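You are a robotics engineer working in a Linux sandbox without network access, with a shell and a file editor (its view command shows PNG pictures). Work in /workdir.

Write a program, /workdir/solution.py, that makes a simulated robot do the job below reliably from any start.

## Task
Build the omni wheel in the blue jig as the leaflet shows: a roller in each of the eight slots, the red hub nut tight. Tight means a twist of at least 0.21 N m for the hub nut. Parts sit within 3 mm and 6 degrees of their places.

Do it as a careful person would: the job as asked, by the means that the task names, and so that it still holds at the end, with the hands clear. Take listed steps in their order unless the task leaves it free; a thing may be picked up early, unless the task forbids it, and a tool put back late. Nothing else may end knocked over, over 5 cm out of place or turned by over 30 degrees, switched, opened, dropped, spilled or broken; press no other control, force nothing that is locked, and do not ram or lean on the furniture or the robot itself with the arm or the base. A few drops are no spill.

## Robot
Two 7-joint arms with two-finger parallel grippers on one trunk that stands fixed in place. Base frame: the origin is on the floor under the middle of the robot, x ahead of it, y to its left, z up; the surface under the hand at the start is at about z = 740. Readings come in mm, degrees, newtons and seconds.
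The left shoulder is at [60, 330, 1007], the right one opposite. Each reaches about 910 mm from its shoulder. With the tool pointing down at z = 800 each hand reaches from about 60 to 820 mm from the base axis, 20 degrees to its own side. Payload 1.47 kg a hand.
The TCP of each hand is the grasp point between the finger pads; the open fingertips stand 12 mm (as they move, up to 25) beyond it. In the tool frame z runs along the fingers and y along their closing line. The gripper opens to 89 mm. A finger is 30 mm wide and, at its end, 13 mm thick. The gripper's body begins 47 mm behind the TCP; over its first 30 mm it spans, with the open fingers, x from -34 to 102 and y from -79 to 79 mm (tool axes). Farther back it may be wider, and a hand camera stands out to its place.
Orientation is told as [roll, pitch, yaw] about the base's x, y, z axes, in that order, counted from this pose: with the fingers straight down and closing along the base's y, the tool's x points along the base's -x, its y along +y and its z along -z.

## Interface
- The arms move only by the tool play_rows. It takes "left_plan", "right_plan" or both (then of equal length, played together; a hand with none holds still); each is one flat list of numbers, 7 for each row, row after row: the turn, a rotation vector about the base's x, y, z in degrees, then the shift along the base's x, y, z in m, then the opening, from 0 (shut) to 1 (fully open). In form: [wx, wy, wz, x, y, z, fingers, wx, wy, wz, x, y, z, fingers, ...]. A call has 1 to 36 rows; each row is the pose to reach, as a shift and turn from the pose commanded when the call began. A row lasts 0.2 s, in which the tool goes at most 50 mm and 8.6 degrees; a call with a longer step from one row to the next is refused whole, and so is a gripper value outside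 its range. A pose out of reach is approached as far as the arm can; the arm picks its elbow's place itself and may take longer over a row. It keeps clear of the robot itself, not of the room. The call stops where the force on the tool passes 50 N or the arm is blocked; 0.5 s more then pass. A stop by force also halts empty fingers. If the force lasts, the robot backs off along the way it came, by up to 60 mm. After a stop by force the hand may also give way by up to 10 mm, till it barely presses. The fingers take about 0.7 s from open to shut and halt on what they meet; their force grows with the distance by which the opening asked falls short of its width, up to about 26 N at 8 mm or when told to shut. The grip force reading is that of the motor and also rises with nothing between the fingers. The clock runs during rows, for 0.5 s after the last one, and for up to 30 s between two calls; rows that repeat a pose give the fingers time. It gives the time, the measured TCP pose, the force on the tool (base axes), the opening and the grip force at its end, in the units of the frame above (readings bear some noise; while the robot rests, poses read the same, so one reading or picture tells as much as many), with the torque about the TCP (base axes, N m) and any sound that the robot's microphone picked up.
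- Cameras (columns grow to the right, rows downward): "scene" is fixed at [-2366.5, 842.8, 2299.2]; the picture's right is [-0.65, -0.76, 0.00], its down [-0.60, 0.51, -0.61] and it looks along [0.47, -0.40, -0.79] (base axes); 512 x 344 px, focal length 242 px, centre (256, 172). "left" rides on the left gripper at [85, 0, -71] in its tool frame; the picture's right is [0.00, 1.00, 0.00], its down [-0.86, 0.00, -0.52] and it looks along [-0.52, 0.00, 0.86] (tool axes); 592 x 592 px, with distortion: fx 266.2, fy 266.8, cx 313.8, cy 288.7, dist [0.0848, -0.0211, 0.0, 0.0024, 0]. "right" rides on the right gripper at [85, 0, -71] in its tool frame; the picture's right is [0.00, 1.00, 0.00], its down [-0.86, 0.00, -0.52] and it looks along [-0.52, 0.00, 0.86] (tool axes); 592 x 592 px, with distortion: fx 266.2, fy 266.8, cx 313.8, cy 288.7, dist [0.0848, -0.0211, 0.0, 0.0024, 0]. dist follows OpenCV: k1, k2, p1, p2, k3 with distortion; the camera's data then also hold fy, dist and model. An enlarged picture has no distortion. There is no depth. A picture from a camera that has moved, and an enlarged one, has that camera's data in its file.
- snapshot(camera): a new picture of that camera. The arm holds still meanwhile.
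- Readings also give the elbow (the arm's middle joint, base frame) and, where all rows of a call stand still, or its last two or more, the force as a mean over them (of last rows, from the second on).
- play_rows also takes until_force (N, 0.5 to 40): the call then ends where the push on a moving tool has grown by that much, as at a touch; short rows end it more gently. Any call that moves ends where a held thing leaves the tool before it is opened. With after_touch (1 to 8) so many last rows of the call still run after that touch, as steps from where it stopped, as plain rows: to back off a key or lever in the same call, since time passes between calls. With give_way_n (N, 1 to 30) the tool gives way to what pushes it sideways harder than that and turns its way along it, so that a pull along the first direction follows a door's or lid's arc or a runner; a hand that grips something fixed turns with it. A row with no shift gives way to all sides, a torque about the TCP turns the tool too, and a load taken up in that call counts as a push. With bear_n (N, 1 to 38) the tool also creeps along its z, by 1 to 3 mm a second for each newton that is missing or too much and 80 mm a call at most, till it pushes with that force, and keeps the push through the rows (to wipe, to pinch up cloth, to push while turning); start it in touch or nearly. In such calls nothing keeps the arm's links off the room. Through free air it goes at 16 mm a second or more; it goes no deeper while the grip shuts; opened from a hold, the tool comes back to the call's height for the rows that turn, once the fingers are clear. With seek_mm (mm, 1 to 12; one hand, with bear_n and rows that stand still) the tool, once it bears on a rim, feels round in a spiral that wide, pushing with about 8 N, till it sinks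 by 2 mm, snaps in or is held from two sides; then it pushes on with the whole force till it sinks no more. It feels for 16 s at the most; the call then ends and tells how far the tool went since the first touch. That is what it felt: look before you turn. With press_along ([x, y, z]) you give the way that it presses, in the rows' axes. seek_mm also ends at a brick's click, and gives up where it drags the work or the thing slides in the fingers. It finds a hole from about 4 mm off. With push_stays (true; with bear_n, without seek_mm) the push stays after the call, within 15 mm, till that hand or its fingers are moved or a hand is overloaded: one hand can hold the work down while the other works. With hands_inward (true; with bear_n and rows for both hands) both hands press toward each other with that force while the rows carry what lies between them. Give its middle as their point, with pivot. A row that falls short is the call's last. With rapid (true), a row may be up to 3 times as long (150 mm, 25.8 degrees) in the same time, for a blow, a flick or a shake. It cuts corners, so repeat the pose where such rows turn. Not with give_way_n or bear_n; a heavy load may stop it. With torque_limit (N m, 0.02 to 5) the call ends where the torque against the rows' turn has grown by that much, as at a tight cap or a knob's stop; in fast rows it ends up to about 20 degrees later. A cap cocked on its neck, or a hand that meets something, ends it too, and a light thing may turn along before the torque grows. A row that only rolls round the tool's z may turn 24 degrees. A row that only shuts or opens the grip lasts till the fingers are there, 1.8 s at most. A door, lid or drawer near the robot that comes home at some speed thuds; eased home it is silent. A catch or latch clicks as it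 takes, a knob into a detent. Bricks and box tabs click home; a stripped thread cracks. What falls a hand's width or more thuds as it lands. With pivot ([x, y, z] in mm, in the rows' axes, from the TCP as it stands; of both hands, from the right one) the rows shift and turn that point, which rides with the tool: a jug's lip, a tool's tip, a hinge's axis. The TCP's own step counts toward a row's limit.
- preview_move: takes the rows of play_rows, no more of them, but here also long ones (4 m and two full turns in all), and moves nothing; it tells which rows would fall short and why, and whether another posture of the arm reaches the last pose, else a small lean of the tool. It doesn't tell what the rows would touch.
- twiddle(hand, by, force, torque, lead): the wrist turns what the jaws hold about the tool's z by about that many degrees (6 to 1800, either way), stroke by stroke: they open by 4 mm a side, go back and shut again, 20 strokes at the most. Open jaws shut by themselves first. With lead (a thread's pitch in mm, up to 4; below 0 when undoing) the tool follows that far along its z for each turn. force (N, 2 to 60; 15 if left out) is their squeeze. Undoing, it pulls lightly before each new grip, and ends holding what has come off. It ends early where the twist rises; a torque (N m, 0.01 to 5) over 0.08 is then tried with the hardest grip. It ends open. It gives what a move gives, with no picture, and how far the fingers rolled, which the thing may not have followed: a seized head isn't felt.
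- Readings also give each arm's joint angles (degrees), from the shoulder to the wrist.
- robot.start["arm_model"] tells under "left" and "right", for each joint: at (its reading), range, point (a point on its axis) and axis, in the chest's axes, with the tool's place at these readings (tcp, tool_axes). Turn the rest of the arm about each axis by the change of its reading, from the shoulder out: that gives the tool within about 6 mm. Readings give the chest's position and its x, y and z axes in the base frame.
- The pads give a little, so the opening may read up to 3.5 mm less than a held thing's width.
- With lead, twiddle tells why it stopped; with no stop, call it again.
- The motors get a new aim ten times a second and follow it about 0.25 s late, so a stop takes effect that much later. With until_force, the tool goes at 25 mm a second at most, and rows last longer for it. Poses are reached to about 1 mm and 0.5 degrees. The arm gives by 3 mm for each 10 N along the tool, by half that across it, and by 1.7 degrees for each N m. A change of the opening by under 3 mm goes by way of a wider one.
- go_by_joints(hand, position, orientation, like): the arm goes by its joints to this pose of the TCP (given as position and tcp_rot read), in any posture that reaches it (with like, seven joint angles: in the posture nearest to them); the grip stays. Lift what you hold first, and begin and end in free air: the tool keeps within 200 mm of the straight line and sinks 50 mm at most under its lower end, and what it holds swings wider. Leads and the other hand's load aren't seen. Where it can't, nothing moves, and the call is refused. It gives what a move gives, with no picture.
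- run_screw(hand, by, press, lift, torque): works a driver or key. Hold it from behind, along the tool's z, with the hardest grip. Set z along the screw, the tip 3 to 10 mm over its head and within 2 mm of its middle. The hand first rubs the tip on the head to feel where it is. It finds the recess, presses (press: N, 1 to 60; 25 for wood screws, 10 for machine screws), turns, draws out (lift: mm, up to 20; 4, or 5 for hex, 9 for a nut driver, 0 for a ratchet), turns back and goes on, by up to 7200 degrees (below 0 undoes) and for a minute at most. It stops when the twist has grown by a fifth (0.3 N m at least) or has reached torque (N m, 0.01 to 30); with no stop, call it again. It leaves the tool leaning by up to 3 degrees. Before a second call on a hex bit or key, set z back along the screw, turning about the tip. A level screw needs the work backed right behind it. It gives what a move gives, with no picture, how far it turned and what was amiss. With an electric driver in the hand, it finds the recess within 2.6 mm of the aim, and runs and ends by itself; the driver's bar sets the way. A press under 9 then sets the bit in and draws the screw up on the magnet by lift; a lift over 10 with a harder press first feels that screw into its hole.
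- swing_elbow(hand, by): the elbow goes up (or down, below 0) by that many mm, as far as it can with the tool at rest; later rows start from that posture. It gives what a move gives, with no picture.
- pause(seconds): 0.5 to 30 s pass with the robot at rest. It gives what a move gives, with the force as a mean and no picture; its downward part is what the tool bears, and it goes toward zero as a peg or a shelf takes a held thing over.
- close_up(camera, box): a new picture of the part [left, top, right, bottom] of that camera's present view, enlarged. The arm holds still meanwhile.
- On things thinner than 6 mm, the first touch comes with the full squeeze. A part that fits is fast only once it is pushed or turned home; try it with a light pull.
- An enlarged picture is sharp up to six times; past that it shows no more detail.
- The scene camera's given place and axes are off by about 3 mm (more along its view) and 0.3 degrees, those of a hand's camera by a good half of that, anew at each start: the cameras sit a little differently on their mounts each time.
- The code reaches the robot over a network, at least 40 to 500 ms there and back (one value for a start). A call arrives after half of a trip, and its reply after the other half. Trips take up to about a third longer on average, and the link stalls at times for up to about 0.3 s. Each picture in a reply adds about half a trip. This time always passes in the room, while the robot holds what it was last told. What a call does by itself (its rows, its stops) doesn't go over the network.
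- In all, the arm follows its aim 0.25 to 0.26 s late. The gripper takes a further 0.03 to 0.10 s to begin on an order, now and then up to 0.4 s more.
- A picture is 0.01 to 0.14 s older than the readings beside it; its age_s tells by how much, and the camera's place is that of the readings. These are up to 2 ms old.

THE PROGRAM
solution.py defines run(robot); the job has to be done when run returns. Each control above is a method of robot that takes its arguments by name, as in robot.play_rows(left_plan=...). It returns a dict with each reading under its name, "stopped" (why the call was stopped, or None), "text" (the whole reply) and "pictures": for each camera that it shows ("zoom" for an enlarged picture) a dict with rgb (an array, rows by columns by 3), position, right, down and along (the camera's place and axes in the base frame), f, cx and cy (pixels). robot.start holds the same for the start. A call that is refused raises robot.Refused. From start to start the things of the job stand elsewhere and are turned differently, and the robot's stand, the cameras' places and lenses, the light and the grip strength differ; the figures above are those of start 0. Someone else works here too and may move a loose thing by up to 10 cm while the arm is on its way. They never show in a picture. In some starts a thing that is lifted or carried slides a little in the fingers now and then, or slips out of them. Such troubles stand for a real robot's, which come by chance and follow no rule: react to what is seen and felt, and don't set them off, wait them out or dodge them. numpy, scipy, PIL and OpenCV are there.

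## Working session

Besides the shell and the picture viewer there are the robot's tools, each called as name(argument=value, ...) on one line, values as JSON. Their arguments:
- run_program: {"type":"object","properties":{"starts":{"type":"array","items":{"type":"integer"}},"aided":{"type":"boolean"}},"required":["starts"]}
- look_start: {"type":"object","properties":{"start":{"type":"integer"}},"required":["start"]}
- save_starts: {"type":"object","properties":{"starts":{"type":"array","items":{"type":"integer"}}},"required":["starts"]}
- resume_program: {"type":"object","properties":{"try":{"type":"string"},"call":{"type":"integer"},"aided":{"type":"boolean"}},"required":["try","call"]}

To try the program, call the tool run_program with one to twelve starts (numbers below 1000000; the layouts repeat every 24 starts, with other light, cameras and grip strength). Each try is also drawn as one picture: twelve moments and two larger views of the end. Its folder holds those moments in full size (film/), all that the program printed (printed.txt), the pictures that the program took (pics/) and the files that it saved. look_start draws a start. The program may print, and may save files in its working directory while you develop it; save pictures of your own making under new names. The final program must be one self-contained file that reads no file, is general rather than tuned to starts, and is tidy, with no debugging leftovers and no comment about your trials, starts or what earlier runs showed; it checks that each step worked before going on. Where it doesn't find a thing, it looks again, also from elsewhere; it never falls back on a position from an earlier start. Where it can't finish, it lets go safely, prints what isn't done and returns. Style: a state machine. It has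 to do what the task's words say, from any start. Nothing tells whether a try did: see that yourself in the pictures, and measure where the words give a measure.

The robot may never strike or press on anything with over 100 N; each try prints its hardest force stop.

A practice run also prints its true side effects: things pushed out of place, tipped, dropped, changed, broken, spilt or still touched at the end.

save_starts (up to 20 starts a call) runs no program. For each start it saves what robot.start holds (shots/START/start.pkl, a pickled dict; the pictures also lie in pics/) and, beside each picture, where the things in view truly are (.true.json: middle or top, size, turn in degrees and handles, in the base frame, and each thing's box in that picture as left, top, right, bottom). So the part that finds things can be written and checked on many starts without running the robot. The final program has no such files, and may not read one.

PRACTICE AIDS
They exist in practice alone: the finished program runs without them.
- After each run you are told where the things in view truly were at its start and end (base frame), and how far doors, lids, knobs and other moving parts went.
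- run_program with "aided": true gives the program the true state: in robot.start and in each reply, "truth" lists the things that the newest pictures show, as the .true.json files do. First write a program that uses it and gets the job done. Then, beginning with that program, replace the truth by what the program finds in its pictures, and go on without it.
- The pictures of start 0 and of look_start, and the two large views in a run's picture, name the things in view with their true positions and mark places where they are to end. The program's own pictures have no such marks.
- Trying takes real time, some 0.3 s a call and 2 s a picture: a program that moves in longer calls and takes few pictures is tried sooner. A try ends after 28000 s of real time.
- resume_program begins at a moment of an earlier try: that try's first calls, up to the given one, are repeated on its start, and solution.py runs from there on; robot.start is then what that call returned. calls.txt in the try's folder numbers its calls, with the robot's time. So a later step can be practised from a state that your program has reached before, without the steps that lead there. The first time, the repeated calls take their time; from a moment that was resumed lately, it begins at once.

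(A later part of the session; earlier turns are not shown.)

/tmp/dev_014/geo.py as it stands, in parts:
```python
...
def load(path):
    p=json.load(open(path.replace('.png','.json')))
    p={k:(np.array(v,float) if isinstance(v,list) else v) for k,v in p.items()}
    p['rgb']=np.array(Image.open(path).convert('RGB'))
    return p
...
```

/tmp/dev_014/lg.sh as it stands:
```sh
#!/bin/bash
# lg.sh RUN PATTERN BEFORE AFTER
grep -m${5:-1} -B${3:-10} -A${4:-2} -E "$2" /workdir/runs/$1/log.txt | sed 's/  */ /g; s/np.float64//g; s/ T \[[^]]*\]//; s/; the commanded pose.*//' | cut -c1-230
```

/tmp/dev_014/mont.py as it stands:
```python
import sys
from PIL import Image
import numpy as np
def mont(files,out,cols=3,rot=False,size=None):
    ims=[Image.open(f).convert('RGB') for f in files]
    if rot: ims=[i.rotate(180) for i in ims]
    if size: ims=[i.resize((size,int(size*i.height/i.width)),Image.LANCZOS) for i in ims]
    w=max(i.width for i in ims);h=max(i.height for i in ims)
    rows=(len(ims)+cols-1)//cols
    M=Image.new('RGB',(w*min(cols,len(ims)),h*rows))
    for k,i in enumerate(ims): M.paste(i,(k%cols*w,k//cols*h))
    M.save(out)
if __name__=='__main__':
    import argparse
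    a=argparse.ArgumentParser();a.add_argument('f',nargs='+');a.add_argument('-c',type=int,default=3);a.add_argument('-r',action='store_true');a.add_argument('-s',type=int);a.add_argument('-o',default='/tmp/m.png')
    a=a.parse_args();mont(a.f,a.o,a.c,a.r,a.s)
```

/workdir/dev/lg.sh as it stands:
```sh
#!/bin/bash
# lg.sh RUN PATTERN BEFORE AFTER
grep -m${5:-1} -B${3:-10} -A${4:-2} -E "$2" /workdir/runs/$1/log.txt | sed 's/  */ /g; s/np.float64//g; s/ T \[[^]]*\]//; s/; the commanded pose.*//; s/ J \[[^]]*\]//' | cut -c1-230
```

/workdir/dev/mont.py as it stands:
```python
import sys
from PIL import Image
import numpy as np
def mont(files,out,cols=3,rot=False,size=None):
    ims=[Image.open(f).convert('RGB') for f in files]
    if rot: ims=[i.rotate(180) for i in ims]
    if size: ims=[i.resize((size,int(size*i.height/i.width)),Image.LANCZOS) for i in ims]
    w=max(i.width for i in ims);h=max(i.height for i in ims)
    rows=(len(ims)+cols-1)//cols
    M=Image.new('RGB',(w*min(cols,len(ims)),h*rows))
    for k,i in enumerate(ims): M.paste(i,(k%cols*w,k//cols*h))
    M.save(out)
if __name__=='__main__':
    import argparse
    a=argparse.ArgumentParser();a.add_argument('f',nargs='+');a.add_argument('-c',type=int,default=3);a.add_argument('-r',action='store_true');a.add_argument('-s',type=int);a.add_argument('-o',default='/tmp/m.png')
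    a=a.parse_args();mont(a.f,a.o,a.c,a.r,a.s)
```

run_program(starts=[2,4,5,6,19])

```text
start 2: the program ran to its end; ended at 498 s after 179 calls; force stops 0; side effects: none; picture: runs/016_start2/film.png
truly, at the start (base frame, mm): lower spoke plate middle [569.0, 221.0, 766.0], turned 165.0 degrees; upper spoke plate middle [551.0, 35.0, 748.0], turned -123.0 degrees; wheel roller middle [570.0, -146.0, 761.0], turned 9.0 degrees; wheel roller middle [577.0, -189.0, 761.0], turned 9.0 degrees; wheel roller middle [584.0, -232.0, 761.0], turned 9.0 degrees; wheel roller middle [592.0, -276.0, 761.0], turned 9.0 degrees; wheel roller middle [713.0, -113.0, 761.0], turned 14.0 degrees; wheel roller middle [723.0, -156.0, 761.0], turned 14.0 degrees; wheel roller middle [734.0, -198.0, 761.0], turned 14.0 degrees; wheel roller middle [745.0, -241.0, 761.0], turned 14.0 degrees; hub nut middle [742.0, 308.0, 746.0], turned 101.0 degrees; roller rack middle [581.0, -211.0, 751.0], turned -81.0 degrees; roller rack middle [729.0, -177.0, 751.0], turned -76.0 degrees
truly, at the end (base frame, mm): lower spoke plate middle [680.0, 0.0, 789.0], turned -90.0 degrees; upper spoke plate middle [551.0, 35.0, 748.0], turned -123.0 degrees; wheel roller middle [577.0, -59.0, 754.0], turned -15.0 degrees; wheel roller middle [577.0, -189.0, 761.0], turned 9.0 degrees; wheel roller middle [584.0, -232.0, 761.0], turned 9.0 degrees; wheel roller middle [592.0, -276.0, 761.0], turned 9.0 degrees; wheel roller middle [681.0, -42.0, 783.0], turned 0.0 degrees; hub nut middle [742.0, 308.0, 746.0], turned 101.0 degrees
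TAKE_LOWER: the lower plate is not where it was
SET_ROLLER: the right arm did not get through: it fell short
SEARCH: the roller is not found
SEARCH: the roller is not found
Not done: 7 of the rollers, the upper plate, the hub nut, tightening the nut

start 4: the program ran to its end; ended at 738 s after 236 calls; force stops 0; side effects: none; picture: runs/016_start4/film.png
truly, at the start (base frame, mm): lower spoke plate middle [552.0, -59.0, 766.0], turned 93.0 degrees; upper spoke plate middle [617.0, 130.0, 748.0], turned 41.0 degrees; wheel roller middle [651.0, -170.0, 761.0], turned 0.0 degrees; wheel roller middle [651.0, -214.0, 761.0], turned 0.0 degrees; wheel roller middle [650.0, -258.0, 761.0], turned 0.0 degrees; wheel roller middle [650.0, -302.0, 761.0], turned 0.0 degrees; wheel roller middle [744.0, -98.0, 761.0], turned -4.0 degrees; wheel roller middle [741.0, -142.0, 761.0], turned -4.0 degrees; wheel roller middle [738.0, -186.0, 761.0], turned -4.0 degrees; wheel roller middle [735.0, -230.0, 761.0], turned -4.0 degrees; roller rack middle [650.0, -237.0, 751.0], turned -90.0 degrees
truly, at the end (base frame, mm): lower spoke plate middle [680.0, 0.0, 789.0], turned -92.0 degrees; upper spoke plate middle [680.0, 0.0, 794.0], turned 44.0 degrees; wheel roller middle [651.0, 30.0, 783.0], turned 43.0 degrees; wheel roller middle [709.0, -30.0, 783.0], turned 43.0 degrees; wheel roller middle [710.0, 29.0, 783.0], turned -47.0 degrees; wheel roller middle [722.0, -1.0, 783.0], turned -91.0 degrees; wheel roller middle [650.0, -29.0, 783.0], turned -47.0 degrees; wheel roller middle [679.0, -42.0, 783.0], turned -2.0 degrees; wheel roller middle [638.0, 1.0, 783.0], turned 88.0 degrees; wheel roller middle [681.0, 42.0, 783.0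], turned -1.0 degrees; hub nut middle [680.0, 0.0, 808.0], turned -107.0 degrees
SET_UPPER: the left arm did not get through: stopped in row 8 (left hand): the held thing left the tool; the commanded pose is now the measured one
The wheel is built and its nut is tight.

start 5: the program ran to its end; ended at 555 s after 206 calls; force stops 0; side effects: none; picture: runs/016_start5/film.png
truly, at the start (base frame, mm): lower spoke plate middle [579.0, 19.0, 766.0], turned 142.0 degrees; upper spoke plate middle [618.0, 206.0, 748.0], turned 14.0 degrees; wheel roller middle [533.0, -133.0, 761.0], turned -2.0 degrees; wheel roller middle [532.0, -177.0, 761.0], turned -2.0 degrees; wheel roller middle [531.0, -221.0, 761.0], turned -2.0 degrees; wheel roller middle [529.0, -265.0, 761.0], turned -2.0 degrees; wheel roller middle [721.0, -238.0, 761.0], turned -29.0 degrees; wheel roller middle [700.0, -277.0, 761.0], turned -29.0 degrees; wheel roller middle [679.0, -316.0, 761.0], turned -29.0 degrees; wheel roller middle [658.0, -354.0, 761.0], turned -29.0 degrees; hub nut middle [613.0, 327.0, 746.0], turned 61.0 degrees; roller rack middle [531.0, -200.0, 751.0], turned -92.0 degrees; roller rack middle [689.0, -297.0, 751.0], turned -119.0 degrees
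truly, at the end (base frame, mm): lower spoke plate middle [680.0, -50.0, 789.0], turned -92.0 degrees; upper spoke plate middle [680.0, -50.0, 794.0], turned -92.0 degrees; wheel roller middle [678.0, -92.0, 783.0], turned -2.0 degrees; wheel roller middle [681.0, -8.0, 783.0], turned -2.0 degrees; wheel roller middle [651.0, -20.0, 783.0], turned 43.0 degrees; wheel roller middle [709.0, -81.0, 783.0], turned 43.0 degrees; wheel roller middle [649.0, -79.0, 783.0], turned -48.0 degrees; wheel roller middle [638.0, -49.0, 783.0], turned -92.0 degrees; hub nut middle [680.0, -50.0, 808.0], turned 85.0 degrees
The wheel is built and its nut is tight.

start 6: the program ran to its end; ended at 476 s after 229 calls; force stops 0; side effects: none; picture: runs/016_start6/film.png
truly, at the start (base frame, mm): lower spoke plate middle [604.0, -56.0, 766.0], turned 177.0 degrees; upper spoke plate middle [651.0, 181.0, 748.0], turned -162.0 degrees; wheel roller middle [642.0, -243.0, 761.0], turned -4.0 degrees; wheel roller middle [639.0, -287.0, 761.0], turned -4.0 degrees; wheel roller middle [636.0, -330.0, 761.0], turned -4.0 degrees; wheel roller middle [633.0, -374.0, 761.0], turned -4.0 degrees; wheel roller middle [727.0, -149.0, 761.0], turned 24.0 degrees; wheel roller middle [745.0, -189.0, 761.0], turned 24.0 degrees; wheel roller middle [763.0, -229.0, 761.0], turned 24.0 degrees; wheel roller middle [781.0, -269.0, 761.0], turned 24.0 degrees; hub nut middle [804.0, 24.0, 746.0], turned 49.0 degrees; roller rack middle [638.0, -309.0, 751.0], turned -94.0 degrees; orange ball middle [714.0, 339.0, 765.0], turned -160.0 degrees
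truly, at the end (base frame, mm): lower spoke plate middle [680.0, -51.0, 789.0], turned 90.0 degrees; upper spoke plate middle [680.0, -51.0, 794.0], turned -179.0 degrees; wheel roller middle [680.0, -8.0, 783.0], turned 0.0 degrees; wheel roller middle [650.0, -81.0, 783.0], turned -45.0 degrees; wheel roller middle [638.0, -51.0, 783.0], turned -90.0 degrees; wheel roller middle [709.0, -21.0, 783.0], turned -45.0 degrees; wheel roller middle [650.0, -21.0, 783.0], turned 46.0 degrees; wheel roller middle [710.0, -81.0, 783.0], turned 45.0 degrees; wheel roller middle [680.0, -93.0, 783.0], turned 0.0 degrees; wheel roller middle [722.0, -50.0, 783.0], turned 91.0 degrees; hub nut middle [804.0, 24.0, 746.0], turned 49.0 degrees
SET_LOWER: the lower plate cannot be made out in the fingers
SET_UPPER: the left arm did not get through: it fell short
TIDY: the left arm did not get through: it fell short
SURVEY: the left arm did not get through: it fell short
Not done: the hub nut, tightening the nut

start 19: the program ran to its end; ended at 738 s after 262 calls; force stops 0; side effects: none; picture: runs/016_start19/film.png
truly, at the start (base frame, mm): lower spoke plate middle [740.0, 254.0, 766.0], turned -15.0 degrees; upper spoke plate middle [657.0, 494.0, 748.0], turned 156.0 degrees; wheel roller middle [536.0, 84.0, 761.0], turned 16.0 degrees; wheel roller middle [548.0, 41.0, 761.0], turned 16.0 degrees; wheel roller middle [560.0, -1.0, 761.0], turned 16.0 degrees; wheel roller middle [572.0, -43.0, 761.0], turned 16.0 degrees; wheel roller middle [733.0, -28.0, 761.0], turned -36.0 degrees; wheel roller middle [707.0, -63.0, 761.0], turned -36.0 degrees; wheel roller middle [681.0, -99.0, 761.0], turned -36.0 degrees; wheel roller middle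 [655.0, -135.0, 761.0], turned -36.0 degrees; hub nut middle [582.0, 216.0, 746.0], turned 74.0 degrees; roller rack middle [554.0, 20.0, 751.0], turned -74.0 degrees
truly, at the end (base frame, mm): lower spoke plate middle [680.0, 150.0, 789.0], turned -92.0 degrees; upper spoke plate middle [680.0, 150.0, 794.0], turned 133.0 degrees; wheel roller middle [711.0, 178.0, 783.0], turned 134.0 degrees; wheel roller middle [709.0, 120.0, 783.0], turned 43.0 degrees; wheel roller middle [651.0, 181.0, 783.0], turned 43.0 degrees; wheel roller middle [681.0, 192.0, 783.0], turned -2.0 degrees; wheel roller middle [722.0, 149.0, 783.0], turned -93.0 degrees; wheel roller middle [649.0, 122.0, 783.0], turned -47.0 degrees; wheel roller middle [679.0, 108.0, 783.0], turned -2.0 degrees; wheel roller middle [638.0, 151.0, 783.0], turned -92.0 degrees; hub nut middle [680.0, 150.0, 808.0], turned 54.0 degrees
SET_ROLLER: the roller is not seen seated in its slot
The wheel is built and its nut is tight.
```

```bash
cd /workdir; echo == 2; dev/lg.sh 016_start2 "TROUBLE" 4 1 2;  grep -B3 -m2 TROUBLE runs/016_start2/log.txt | grep -o ' J \[[^]]*\]' | tr '\n' ' '; echo; echo == 6; dev/lg.sh 016_start6 "TROUBLE" 5 0 3; grep -o ' [lr] \[.* J \[[^]]*\]' runs/016_start6/log.txt | grep '^ l' | sed 's/err.* J/J/; s/  */ /g' | awk 'NR%3==0' | tail -14
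```

```text
== 2
fetch lower plate ('left', (320.0), (0.0))
 #31 70.3 r [ 458.4 -664.2 1000. 0. 0. -360. ] err [-0.3 0.5 -0.8 0.1 0.2 0.2] F [-0.1 0.4 0.3] w 88.9 
 #32 74.6 l [568.1 220.7 833.3 0. 0. 320. ] err [-0.3 -0.8 -1. -0.1 -0. 0.2] F [ 0.2 0.1 -0.1] w 32.1 
pick lower plate [568.12 220.67 740. 0. -0. 30.34] [572.55 213.13 739.99 0. -0. 66.51] 0.06
TROUBLE the lower plate is not where it was
STATE RECOVER 33
--
 #89 223.0 r [ 570.4 -146. 790. 0. 0.1 -80.5] err [ 0.3 -0.1 -0. 0.1 0.1 0.1] F [0.3 0.1 0.8] w 10.1 
 #90 224.9 r [ 570.5 -146. 808. 0.1 0.1 -80.5] err [-0.1 -0.2 -0.4 0. 0.1 0.1] F [-0.1 -0.5 0.8] w 10.1 
STATE SET_ROLLER 90
 #91 228.0 r [650.9 29.5 838.7 0. 0. -45. ] err [ -8.7 -19.5 0.7 0.1 -0.3 -3.9] F [ 0.4 -0.5 -0.1] w 10.1 ['right hand out of reach, approached as far as the arm can: row 9 (row 9: joint 1 at its end (1 is at the shoulder); short 
TROUBLE the right arm did not get through: it fell short
STATE RECOVER 91
 J [25, 28, -79, 99, 28, 76]  J [64, 33, -58, 113, 36, 53]  J [140, -62, -102, 105, -65, 71]  J [175, -80, -90, 61, -82, 93] 
== 6
 #41 98.4 r [ 680.7 -50.9 825.9 0.1 -0.1 -202. ] err [ 1.1 2.9 -0.7 -0.1 0.3 -1. ] F [-3. 1. 4.7] w 16.3 {'bear_n': 6.0, 'seek_mm': 3.0, 'press_along': [0.0, 0.0, -1.0]} ['the right tool went since the first touch: [1.0, 2.8, -0.8
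lowered [681.64 -47.69 773.69 -0.1 -0.26 -0.9 ] target [680.09 -49.96 762.71 0. 0. 0.03] [-3. 1. 4.7]
 #42 101.3 r [ 680.7 -50. 849.2 0. -0.1 -157.1] err [ 0.9 -1.4 -3.6 0.3 -0.1 0.9] F [ 0. 0.2 -1.7] w 16.3 
slid? 0.36 (array([ 2.31, -0.16, -51.43, 2.92, 8.42, -157.43]), 0.2215615063905716)
load lower plate [ 0.45 -0.22 -51.51 -0.03 -0.07 -157.9 ] -> [ 0.25 -0.16 -50.69 -0.33 0.29 -157.55] 0.36
TROUBLE the lower plate cannot be made out in the fingers
--
 #188 376.7 l [650.9 179.4 775.8 -0. 12. 80. ] err [-0.7 -0.4 -0.3 0. -0.1 -0.1] F [-0.4 0.2 0.3] w 48.4 {'until_force': 5.0} 
 #189 378.3 l [650.6 179.3 775.7 -0. 12. 80. ] err [-0.4 -0.4 0.1 0. -0.1 -0.1] F [-0.4 -0.1 0.3] w 31.6 
 #190 379.9 l [650.5 179.1 790.7 -0. 11.9 79.9] err [ 0.2 -0.3 0.1 0. -0. -0. ] F [-0.4 0.2 -1.5] w 31.6 
STATE SET_UPPER 190
 #191 383.7 l [680.9 -51.9 859.7 0. 11.9 152.9] err [-0.6 11.9 -1.1 0.3 0.2 -3.7] F [ 0.3 1.2 -0.1] w 31.6 ['left hand out of reach, approached as far as the arm can: row 12 (row 12: joint 1 at its end (1 is at the shoulder); shor
TROUBLE the left arm did not get through: it fell short
--
STATE TAKE_NUT 219
fetch hub nut None
STATE TIDY 219
 #220 454.6 r [ 458.3 -664.2 1000. 0. 0. -220.9] err [ 1.3 -0.6 -0.7 0.1 -0.3 -0.1] F [ 0.2 -0.6 0.4] w 39.7 
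 #221 459.8 l [803.9 25.5 813.6 0. 24. 140. ] err [-5.5 10. 41.5 0.3 -0.2 -0.6] F [ 0.5 -0.2 0.9] w 47.3 ['left hand out of reach, approached as far as the arm can: row 22 (row 22: joint 1 at its end (1 is at the shoulder); short 
TROUBLE the left arm did not get through: it fell short
 l [623.8 -81.7 877. 0. -0. 208.6] J [49, 58, -31, 47, 26, 78]
 l [ 486. 499.7 1028.1 -0.1 -3.5 243.5] J [42, -4, -63, 108, -1, 76]
 l [ 458.3 664.2 1000. 0. 0. 80. ] J [79, -21, -109, 100, -20, 73]
 l [650.9 179.4 775.8 -0. 12. 80. ] J [152, -54, -129, 91, -34, 53]
 l [680.9 -51.9 859.7 0. 11.9 152.9] J [175, -80, -90, 62, -87, 82]
 l [565.5 -37.6 767.3 0. 11.9 150. ] J [161, -83, -95, 96, -92, 75]
 l [ 540. 170. 1080. 0. -10. 10.] J [140, -72, -56, 96, -76, 116]
 l [798.2 35.3 855.2 0.3 23.8 139.3] J [175, -87, -86, 43, -89, 70]
 l [797.3 36.6 875.6 0.3 23.8 139.3] J [175, -83, -90, 43, -84, 70]
```

```bash
cd /workdir; j(){ grep -E "^  #[0-9]+ [0-9.]+ $2 " runs/$1/log.txt | sed 's/err.* J/J/; s/  */ /g; s/{.*//; s/\['"'"'.*//; s/\.[0-9]* / /g' ; }; j 016_start2 r | head -24; echo; j 016_start5 r | awk 'NR%6==1' | head -24; python - <<'EOF'
import pickle,glob
s=pickle.load(open(glob.glob('/workdir/shots/*/start.pkl')[0],'rb'))
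import numpy as np
np.set_printoptions(precision=2,suppress=True)
for k in ('left','right'):
    m=s['arm_model'][k]; print(k,{a:np.array(b).round(2).tolist() for a,b in m.items() if a in('at','axis')})
EOF
```

```text
 #13 20 r [ 458 -664 1000 0 0 -80 ] J [-4, 10, -38, 101, 6, 70] 
 #23 49 r [719 -17 889 8 -13 -3 ] J [27, 45, -3, 68, 4, 50] 
 #25 54 r [680 -3 857 0 -0 -92 ] J [34, 58, -15, 48, 13, 75] 
 #27 59 r [ 623 35 877 0 -0 -212 ] J [54, 51, -37, 63, 30, 73] 
 #29 63 r [ 681 2 857 0 -0 -302 ] J [45, 65, -46, 43, 42, 82] 
 #31 70 r [ 458 -664 1000 0 0 -360 ] J [25, 28, -79, 99, 28, 76] 
 #39 97 r [ 485 -499 1027 0 -3 -243.3] J [58, -11, -75, 108, -9, 76] 
 #40 102 r [ 512 -334 1054 0 -6 -126.6] J [96, -24, -79, 102, -27, 88] 
 #41 106 r [ 540 -170 1080 0 -10 -10.] J [123, -43, -72, 99, -49, 89] 
 #51 125 r [ 458 -664 1000 0 0 -80 ] J [75, -57, -79, 96, -56, 95] 
 #71 187 r [ 714 -113 832 0 0 -76.2] J [170, -71, -111, 55, -62, 83] 
 #73 189 r [ 713 -113 804 0 0 -76 ] J [169, -73, -112, 57, -64, 81] 
 #74 191 r [ 713 -113 790 0 -0 -76 ] J [169, -74, -112, 57, -64, 80] 
 #75 193 r [ 713 -113 790 0 -0 -76.1] J [169, -74, -112, 57, -64, 80] 
 #76 195 r [ 713 -113 808 0 -0 -76.1] J [169, -73, -112, 56, -64, 81] 
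 #77 197 r [680 -42 839 0 0 -90.2] J [174, -70, -111, 57, -61, 83] 
 #79 200 r [680 -41 831 0 0 -90 ] J [174, -70, -111, 58, -62, 82] 
 #80 203 r [680 -41 812 0 0 -90 ] J [174, -72, -112, 58, -63, 81] 
 #81 204 r [680 -41 812 -0 0 -89.9] J [174, -72, -112, 58, -63, 81] 
 #82 206 r [680 -41 854 -0 0 -89.9] J [175, -69, -110, 56, -61, 85] 
 #84 212 r [ 458 -664 1000 0 0 -154.7] J [73, -50, -83, 97, -50, 89] 
 #85 217 r [ 571 -146 832 0 0 -80.6] J [140, -60, -101, 104, -62, 73] 
 #87 219 r [ 570 -145 804 0 0 -80.6] J [140, -62, -103, 106, -65, 70] 
 #88 221 r [ 570 -145 790 0 -0 -80.6] J [140, -63, -105, 106, -66, 69] 

 #12 17 r [ 458 -664 1000 0 0 -80 ] J [-7, 10, -35, 100, 6, 70] 
 #32 64 r [ 579 18 805 0 0 -260 ] J [66, 50, -45, 84, 39, 61] 
 #39 77 r [ 679 -50 811 0 0 -176.5] J [42, 55, -32, 63, 27, 67] 
 #46 105 r [ 679 -51 869 0 0 -130.2] J [35, 49, -20, 62, 16, 70] 
 #54 118 r [680 -92 839 0 0 -90.1] J [30, 47, -15, 70, 12, 63] 
 #63 132 r [ 532 -177 804 0 0 -91.9] J [34, 19, -17, 122, 9, 39] 
 #70 145 r [680 -9 812 0 0 -90.8] J [33, 58, -11, 54, 10, 68] 
 #78 157 r [ 721 -238 790 0 0 -118.9] J [20, 52, -19, 70, 17, 59] 
 #85 169 r [ 651 -78 855 -0 -0 -135.6] J [38, 42, -21, 77, 16, 63] 
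 #93 183 r [651 -20 838 0 0 -45.5] J [32, 46, -7, 69, 5, 63] 
 #102 197 r [ 529 -262 804 0 0 -92.2] J [30, 16, -22, 126, 10, 38] 
 #109 211 r [708 -79 813 0 0 -45.2] J [25, 57, -7, 55, 7, 67] 
 #117 223 r [ 700 -277 790 0 -0 -119 ] J [21, 47, -22, 80, 20, 55] 
 #124 236 r [ 637 -50 855 -0 -0 -180.5] J [48, 44, -33, 78, 25, 64] 
 #132 251 r [ 714 -16 839 0 4 -135.4] J [34, 62, -22, 44, 22, 71] 
 #141 265 r [ 661 -347 805 0 0 -119.3] J [19, 39, -26, 92, 20, 52] 
 #148 279 r [ 728 -51 814 0 4 -180.9] J [35, 65, -29, 46, 26, 69] 
 #182 356 r [ 540 168 787 0 -0 -220 ] J [59, 59, -24, 59, 22, 65] 
 #189 369 r [ 679 -51 837 0 -0 -161.1] J [34, 51, -16, 63, 13, 66] 
 #203 546 r [ 680 -49 829 0 0 -173.5] J [20, 51, 6, 63, -6, 65] 
left {'at': [36.16, -7.84, 4.55, 104.11, 0.56, 83.76, -139.41], 'axis': [[0.0, 0.0, -1.0], [0.59, 0.81, 0.0], [0.11, -0.08, -0.99], [0.65, 0.76, 0.01], [-0.75, 0.65, 0.11], [0.65, 0.76, 0.0], [0.0, -0.0, 1.0]]}
right {'at': [-65.84, -10.06, 48.56, 118.05, 8.06, 68.84, 159.37], 'axis': [[0.0, 0.0, 1.0], [0.91, 0.41, 0.0], [-0.07, 0.16, 0.98], [0.3, 0.94, -0.13], [0.87, -0.33, -0.36], [0.35, 0.94, -0.0], [-0.0, 0.0, -1.0]]}
```

```bash
cd /workdir; grep -E "^scan.*lower" runs/016_start2/log.txt | sed 's/  */ /g'; dev/lg.sh 016_start6 "TROUBLE" 11 0 1 | head -7; grep -m1 -o "the right tool went.*" runs/016_start6/log.txt; dev/lg.sh 016_start19 "TROUBLE" 9 0; grep -h "^lowered" runs/016_start*/log.txt | sed 's/  */ /g' | cut -c1-150; ls runs/016_start6/k004* runs/016_start6/k003* runs/016_start19/*seated* | head -30 | tr '\n' ' '
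```

```text
scan left lower plate [572.96 220.39] [568.12 220.67 742.24 0. -0. 30.34] [0.91, 0.7]
scan left lower plate [574.88 161.8 ] [571.88 160.87 740.31 0. -0. 30.28] [0.9, 0.69]
 #36 74.0 r [ 604.2 -54.8 806.8 0.2 -0.1 -159.9] err [-0. -0. -0.4 0.1 -0.1 0. ] F [-0.4 0.4 -2. ] w 16.3 
STATE SET_LOWER 36
 #37 77.4 r [ 680.7 -49.2 849.2 0.3 -0.1 -202.1] err [-0.2 0.5 -0.2 -0.3 -0.2 -0. ] F [ 0.4 -0.6 -0.9] w 16.3 
load lower plate [ 0.18 0.61 -51.49 0.24 -0.21 -157.89] -> [ 0.45 -0.22 -51.51 -0.03 -0.07 -157.9 ] 0.89
 #39 79.5 r [ 680.5 -50.4 830.5 0. -0.1 -202.1] err [ 0.5 -0.7 0.2 -0. -0.2 -0. ] F [-0.6 0.5 -0.1] w 16.3 
 #40 81.1 r [ 680.5 -50.4 811.7 0. -0.1 -202.1] err [ 0.2 -0.5 14.2 0.1 -0. 0.1] F [ 0.7 -0.2 1. ] w 16.3 {'until_force': 4.0} ["stopped in row 5 (right hand): the force on the tool changed by as much as was asked
 #41 98.4 r [ 680.7 -50.9 825.9 0.1 -0.1 -202. ] err [ 1.1 2.9 -0.7 -0.1 0.3 -1. ] F [-3. 1. 4.7] w 16.3 {'bear_n': 6.0, 'seek_mm': 3.0, 'press_along': [0.0, 0.0, -1.0]} ['the right tool went since the first touch: [1.0, 2.8, -0.8
the right tool went since the first touch: [1.0, 2.8, -0.8]']
 #108 249.3 l [651.3 179.4 840. 0. 0. 314.9] err [ 0.4 0.2 -1. 0.2 0.1 -0.1] F [-0.2 0.1 -0.5] w 9.8 
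load roller [ -0.65 -0. -29.9 0. -0. -0. ] -> [ -0.72 0.27 -29.83 0.59 0.02 -0.27] 0.85
wheel left [680.52 150.25 763.14 0. -0. -45.18] 0.7
 #110 251.8 l [651.2 179.3 832. 0. 0. 314.8] err [ 0.3 0.6 0.7 -0.1 -0.3 0.4] F [-0.5 -0.2 0.3] w 9.8 
 #111 254.7 l [651.2 179.3 813.3 0. 0. 314.8] err [-0.8 -0.4 0.3 -0.2 -0.3 -0. ] F [-0.3 0.1 -0.4] w 9.8 {'until_force': 4.0} 
set [ 0.12 1. -0.37] [-0.3 0.1 -0.4]
 #112 256.3 l [650.9 179.2 813.4 -0.1 -0.1 314.8] err [-0.4 0. 0.3 0.2 0.1 -0. ] F [ 1.1 -0.6 0.1] w 15.2 
 #113 258.2 l [650.8 179.2 855.5 -0. -0.1 314.8] err [ 0.3 0.1 0. 0.1 0.1 -0. ] F [-0.6 -0.2 0.1] w 15.2 
seated 4 [ 0.03 2.47 -0.09] [ 0.2 -0. 1.79] 0.99
TROUBLE the roller is not seen seated in its slot
lowered [685.09 151.23 773.96 0.07 -0.3 -0.05] target [680.68 149.53 762.7 0. 0. 0.08] [-0.1 1.4 5.6]
lowered [680.43 149.84 762.97 -0.14 -0.01 -47.23] target [680.68 149.53 762.7 0. 0. 0.08] [ 0.8 -0.4 0.8]
lowered [680.16 149.87 786.21 0.01 -0.11 -1.06] target [679.98 149.62 786.07 0. 0. -46.11] [-0.4 0. 2.4]
lowered [680. 149.81 813.05 -0.16 -0.13 13.8 ] target [680.17 150.02 812.77 0. 0. -46.11] [-0.7 0.5 0. ]
lowered [680.85 2.21 773.37 0.1 0.29 179.41] target [680.09 -0.37 762.7 0. 0. -0.07] [-1.6 -0.5 5.4]
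lowered [680.43 -0.1 763.02 -0.05 0.03 134.87] target [680.09 -0.37 762.7 0. 0. -0.07] [0.3 0.4 1.1]
lowered [682.14 1.32 768.63 -0.2 0.08 -90.4 ] target [681.87 -0.6 762.75 -0. 0. -0.08] [ 0. -0.7 -0.3]
lowered [ 679.08 -2.08 773.27 0.23 -0.28 -134.41] target [681.87 -0.6 762.75 -0. 0. -0.08] [-0.1 -1.7 5.2]
lowered [679.96 -0.02 766.34 1.1 -0.76 179.56] target [681.87 -0.6 762.75 -0. 0. -0.08] [0. 0. 1.]
lowered [ 681.31 1.19 773.67 0.2 0.28 -134.38] target [681.87 -0.6 762.75 -0. 0. -0.08] [ 0.7 -0.4 5.4]
lowered [680.57 -0.14 763.08 0.29 0.67 179.84] target [681.87 -0.6 762.75 -0. 0. -0.08] [-0.4 0.3 -0.3]
lowered [681.66 -2.3 786.75 -0.04 0.01 -0.32] target [680.6 -1.25 786.29 0. -0. 179.36] [-1.8 0.6 3.3]
lowered [680.89 -0.26 813.18 0.04 0.06 29.26] target [681.15 -0.45 812.99 0. -0. 179.36] [-0.3 -0.5 -0.5]
lowered [683.9 -50.58 773.47 -0.41 -0.12 89.85] target [680.41 -50.54 762.7 -0. 0. -0.01] [0.5 0.7 4. ]
lowered [680.36 -50.92 763.01 0.41 0.17 135.3 ] target [680.41 -50.54 762.7 -0. 0. -0.01] [ 0. -1. 0.4]
lowered [680.08 -50.81 786.19 -0.09 0.05 -91.34] target [679.97 -50.72 785.93 0. 0. 134.05] [-1.9 1.9 2.7]
lowered [680.29 -50.57 812.5 -0.26 -0.22 44.3 ] target [680.27 -51.1 812.63 0. 0. 134.05] [-0.2 0.2 0.5]
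lowered [681.64 -47.69 773.69 -0.1 -0.26 -0.9 ] target [680.09 -49.96 762.71 0. 0. 0.03] [-3. 1. 4.7]
lowered [680.25 -49.86 763.58 -0.07 0.17 -89.9 ] target [680.09 -49.96 762.71 0. 0. 0.03] [ 0.6 -0.3 0.1]
lowered [679.42 -50.26 786.66 0.13 -0.04 -44.12] target [679.72 -50.36 786.35 0. 0. -89.35] [-0.9 1.2 3.7]
runs/016_start19/k0061_seated6.jpg runs/016_start19/k0074_seated5.jpg runs/016_start19/k0087_seated7.jpg runs/016_start19/k0101_seated3.jpg runs/016_start19/k0114_seated4.jpg runs/016_start19/k0131_seated0.jpg runs/016_start19/k0131_seated1.jpg runs/016_start19/k0131_seated2.jpg runs/016_start19/k0131_seated3.jpg runs/016_start19/k0131_seated4.jpg runs/016_start19/k0131_seated5.jpg runs/016_start19/k0131_seated6.jpg runs/016_start19/k0131_seated7.jpg runs/016_start19/k0144_seated2.jpg runs/016_start19/k0158_seated6.jpg runs/016_start19/k0172_seated0.jpg runs/016_start19/k0186_seated7.jpg runs/016_start19/k0200_seated1.jpg runs/016_start19/k0218_seated5.jpg runs/016_start19/k0221_seated0.jpg runs/016_start19/k0221_seated1.jpg runs/016_start19/k0221_seated2.jpg runs/016_start19/k0221_seated3.jpg runs/016_start19/k0221_seated4.jpg runs/016_start19/k0221_seated5.jpg runs/016_start19/k0221_seated6.jpg runs/016_start19/k0221_seated7.jpg runs/016_start6/k0032_pick.jpg runs/016_start6/k0038_load.jpg runs/016_start6/k0043_load.jpg 
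```

```bash
cd /workdir; grep -E "calibrate" runs/016_start*/log.txt | grep -v STATE | sed 's/  */ /g; s/runs.016_//; s/.log.txt//' | cut -c1-140; sed -n '/STATE SET_LOWER/,/^wheel/p' runs/016_start4/log.txt | sed 's/  */ /g; s/ T \[[^]]*\]//; s/ J \[[^]]*\]//; s/{.bear.*}//; s/; the commanded.*//' | cut -c1-260 | grep -vE "^load|^lowered" | sed -n '2,6p;12,16p'; python dev/mont.py runs/016_start6/k0038_load.jpg runs/016_start6/k0043_load.jpg runs/016_start19/k0114_seated4.jpg -s 592
```

```text
start19:calibrate right [680.16 149.72 740. 0. 0. 0.07] [-0.42 0.59 -2.73 -0.09 -0.01 -0.07] 1.0
start19:calibrate left [680.68 149.53 740. 0. 0. 0.08] [ 0.03 -1.07 -5.03 -0.29 -0.01 -0.13] 0.9983552694320679
start2:calibrate left [680.09 -0.37 740. 0. 0. -0.07] [ 0.05 -1.57 2.06 -0.27 0.07 0.07] 1.0
start2:calibrate right [679.92 -0.43 739.97 -0. 0. 0.07] [-0.53 -1.36 2.43 -0.45 0. -0.15] 1.0
start4:calibrate right [680.65 -0.27 740.04 -0. 0. 0.09] [-0.68 0.22 -3.07 -0.08 0.09 -0.18] 0.9967105388641357
start4:calibrate left [681.87 -0.6 740.05 -0. 0. -0.08] [-1.87 1.65 3.2 -0.22 -0.11 0.24] 1.0
start5:calibrate left [680.53 -50.19 740.01 -0. 0. -0.08] [ 0.4 -0.29 2.81 -0.13 -0.07 -0.05] 0.9967105388641357
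start5:calibrate right [680.41 -50.54 740. -0. 0. -0.01] [-1.13 -0.33 1.27 -0.2 -0.12 -0.01] 0.9950658082962036
start6:calibrate left [680.66 -49.19 740. 0. 0. -0.11] [ 0.75 -0.36 -1.52 -0.11 -0.1 0.11] 1.0
start6:calibrate right [680.09 -49.96 740.01 0. 0. 0.03] [ 1.06 -0.03 -1.13 -0.07 -0.01 -0.25] 1.0
 #36 86.4 l [681.5 0.1 849.6 -0. 0.1 207.2] err [ 0.3 0.3 -0. 0.2 -0.1 0.2] F [ 0.4 -0.2 -0.5] w 16.2 
 #38 89.2 l [681.5 -0.9 831.5 -0. 0.1 207.3] err [-0.1 -0.4 0.3 -0.2 0.1 -0.4] F [-0.6 -0.4 -0.5] w 16.2 
 #39 91.2 l [681.5 -0.9 812.7 -0. 0.1 207.3] err [ 0.6 -0.4 14. -0.2 0.1 -0.4] F [ 0.8 -0.2 0.6] w 16.2 {'until_force': 4.0} ["stopped in row 6 (left hand): the force on the tool changed by as much as was asked
 #40 104.8 l [682.1 -1.3 826.7 -0.2 0.2 206.9] err [-0.1 2.2 -5.6 0. -0.2 0.1] F [ 0. -0.7 -0.3] w 16.2  ['the left tool went since the first touch: [0.0, 2.3, -5.7]', 'stopped in row 3 (left hand): it sank and bears again, or is held from two sides
 #41 107.9 l [681.4 -0.6 850.2 -0. 0.1 162.3] err [ 0.2 -0.6 0.1 -0.3 -0. 0.2] F [ 0.3 -0.3 -2.2] w 16.2 
 #48 136.8 l [680.2 1.9 847.3 -0. 6.7 121.8] err [ 0.4 0.2 -1. 0.1 0.2 -0.3] F [-0.7 0.5 -1.2] w 15.6 
 #49 138.8 l [680.2 1.9 828.6 -0. 6.7 121.8] err [ 0.2 0.4 -0.3 0.1 0.2 -0.3] F [-0.7 -0.4 -1.5] w 15.6 
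 #50 140.4 l [680.2 1.9 809.8 -0. 6.7 121.8] err [ 1. 0.3 17.8 -0.1 0.3 -0.3] F [-0.1 0.3 0.4] w 15.6 {'until_force': 4.0} ["stopped in row 3 (left hand): the force on the tool changed by as much as was asked
 #51 149.4 l [681.2 2.2 827.6 -0.1 7. 121.5] err [ -2.2 1.2 -11.7 1.3 0.2 0.1] F [0. 0. 1.] w 15.6  ['the left tool went since the first touch: [-1.5, 1.5, -11.6]', 'stopped in row 3 (left hand): it sank and bears again, or is held from two sides
 #52 152.6 l [679. -0. 847.3 -0. 6.7 166.8] err [ 0.8 -0.3 -0.7 -0.1 -0.1 -0. ] F [ 0.2 -0.5 -1. ] w 15.6 
```

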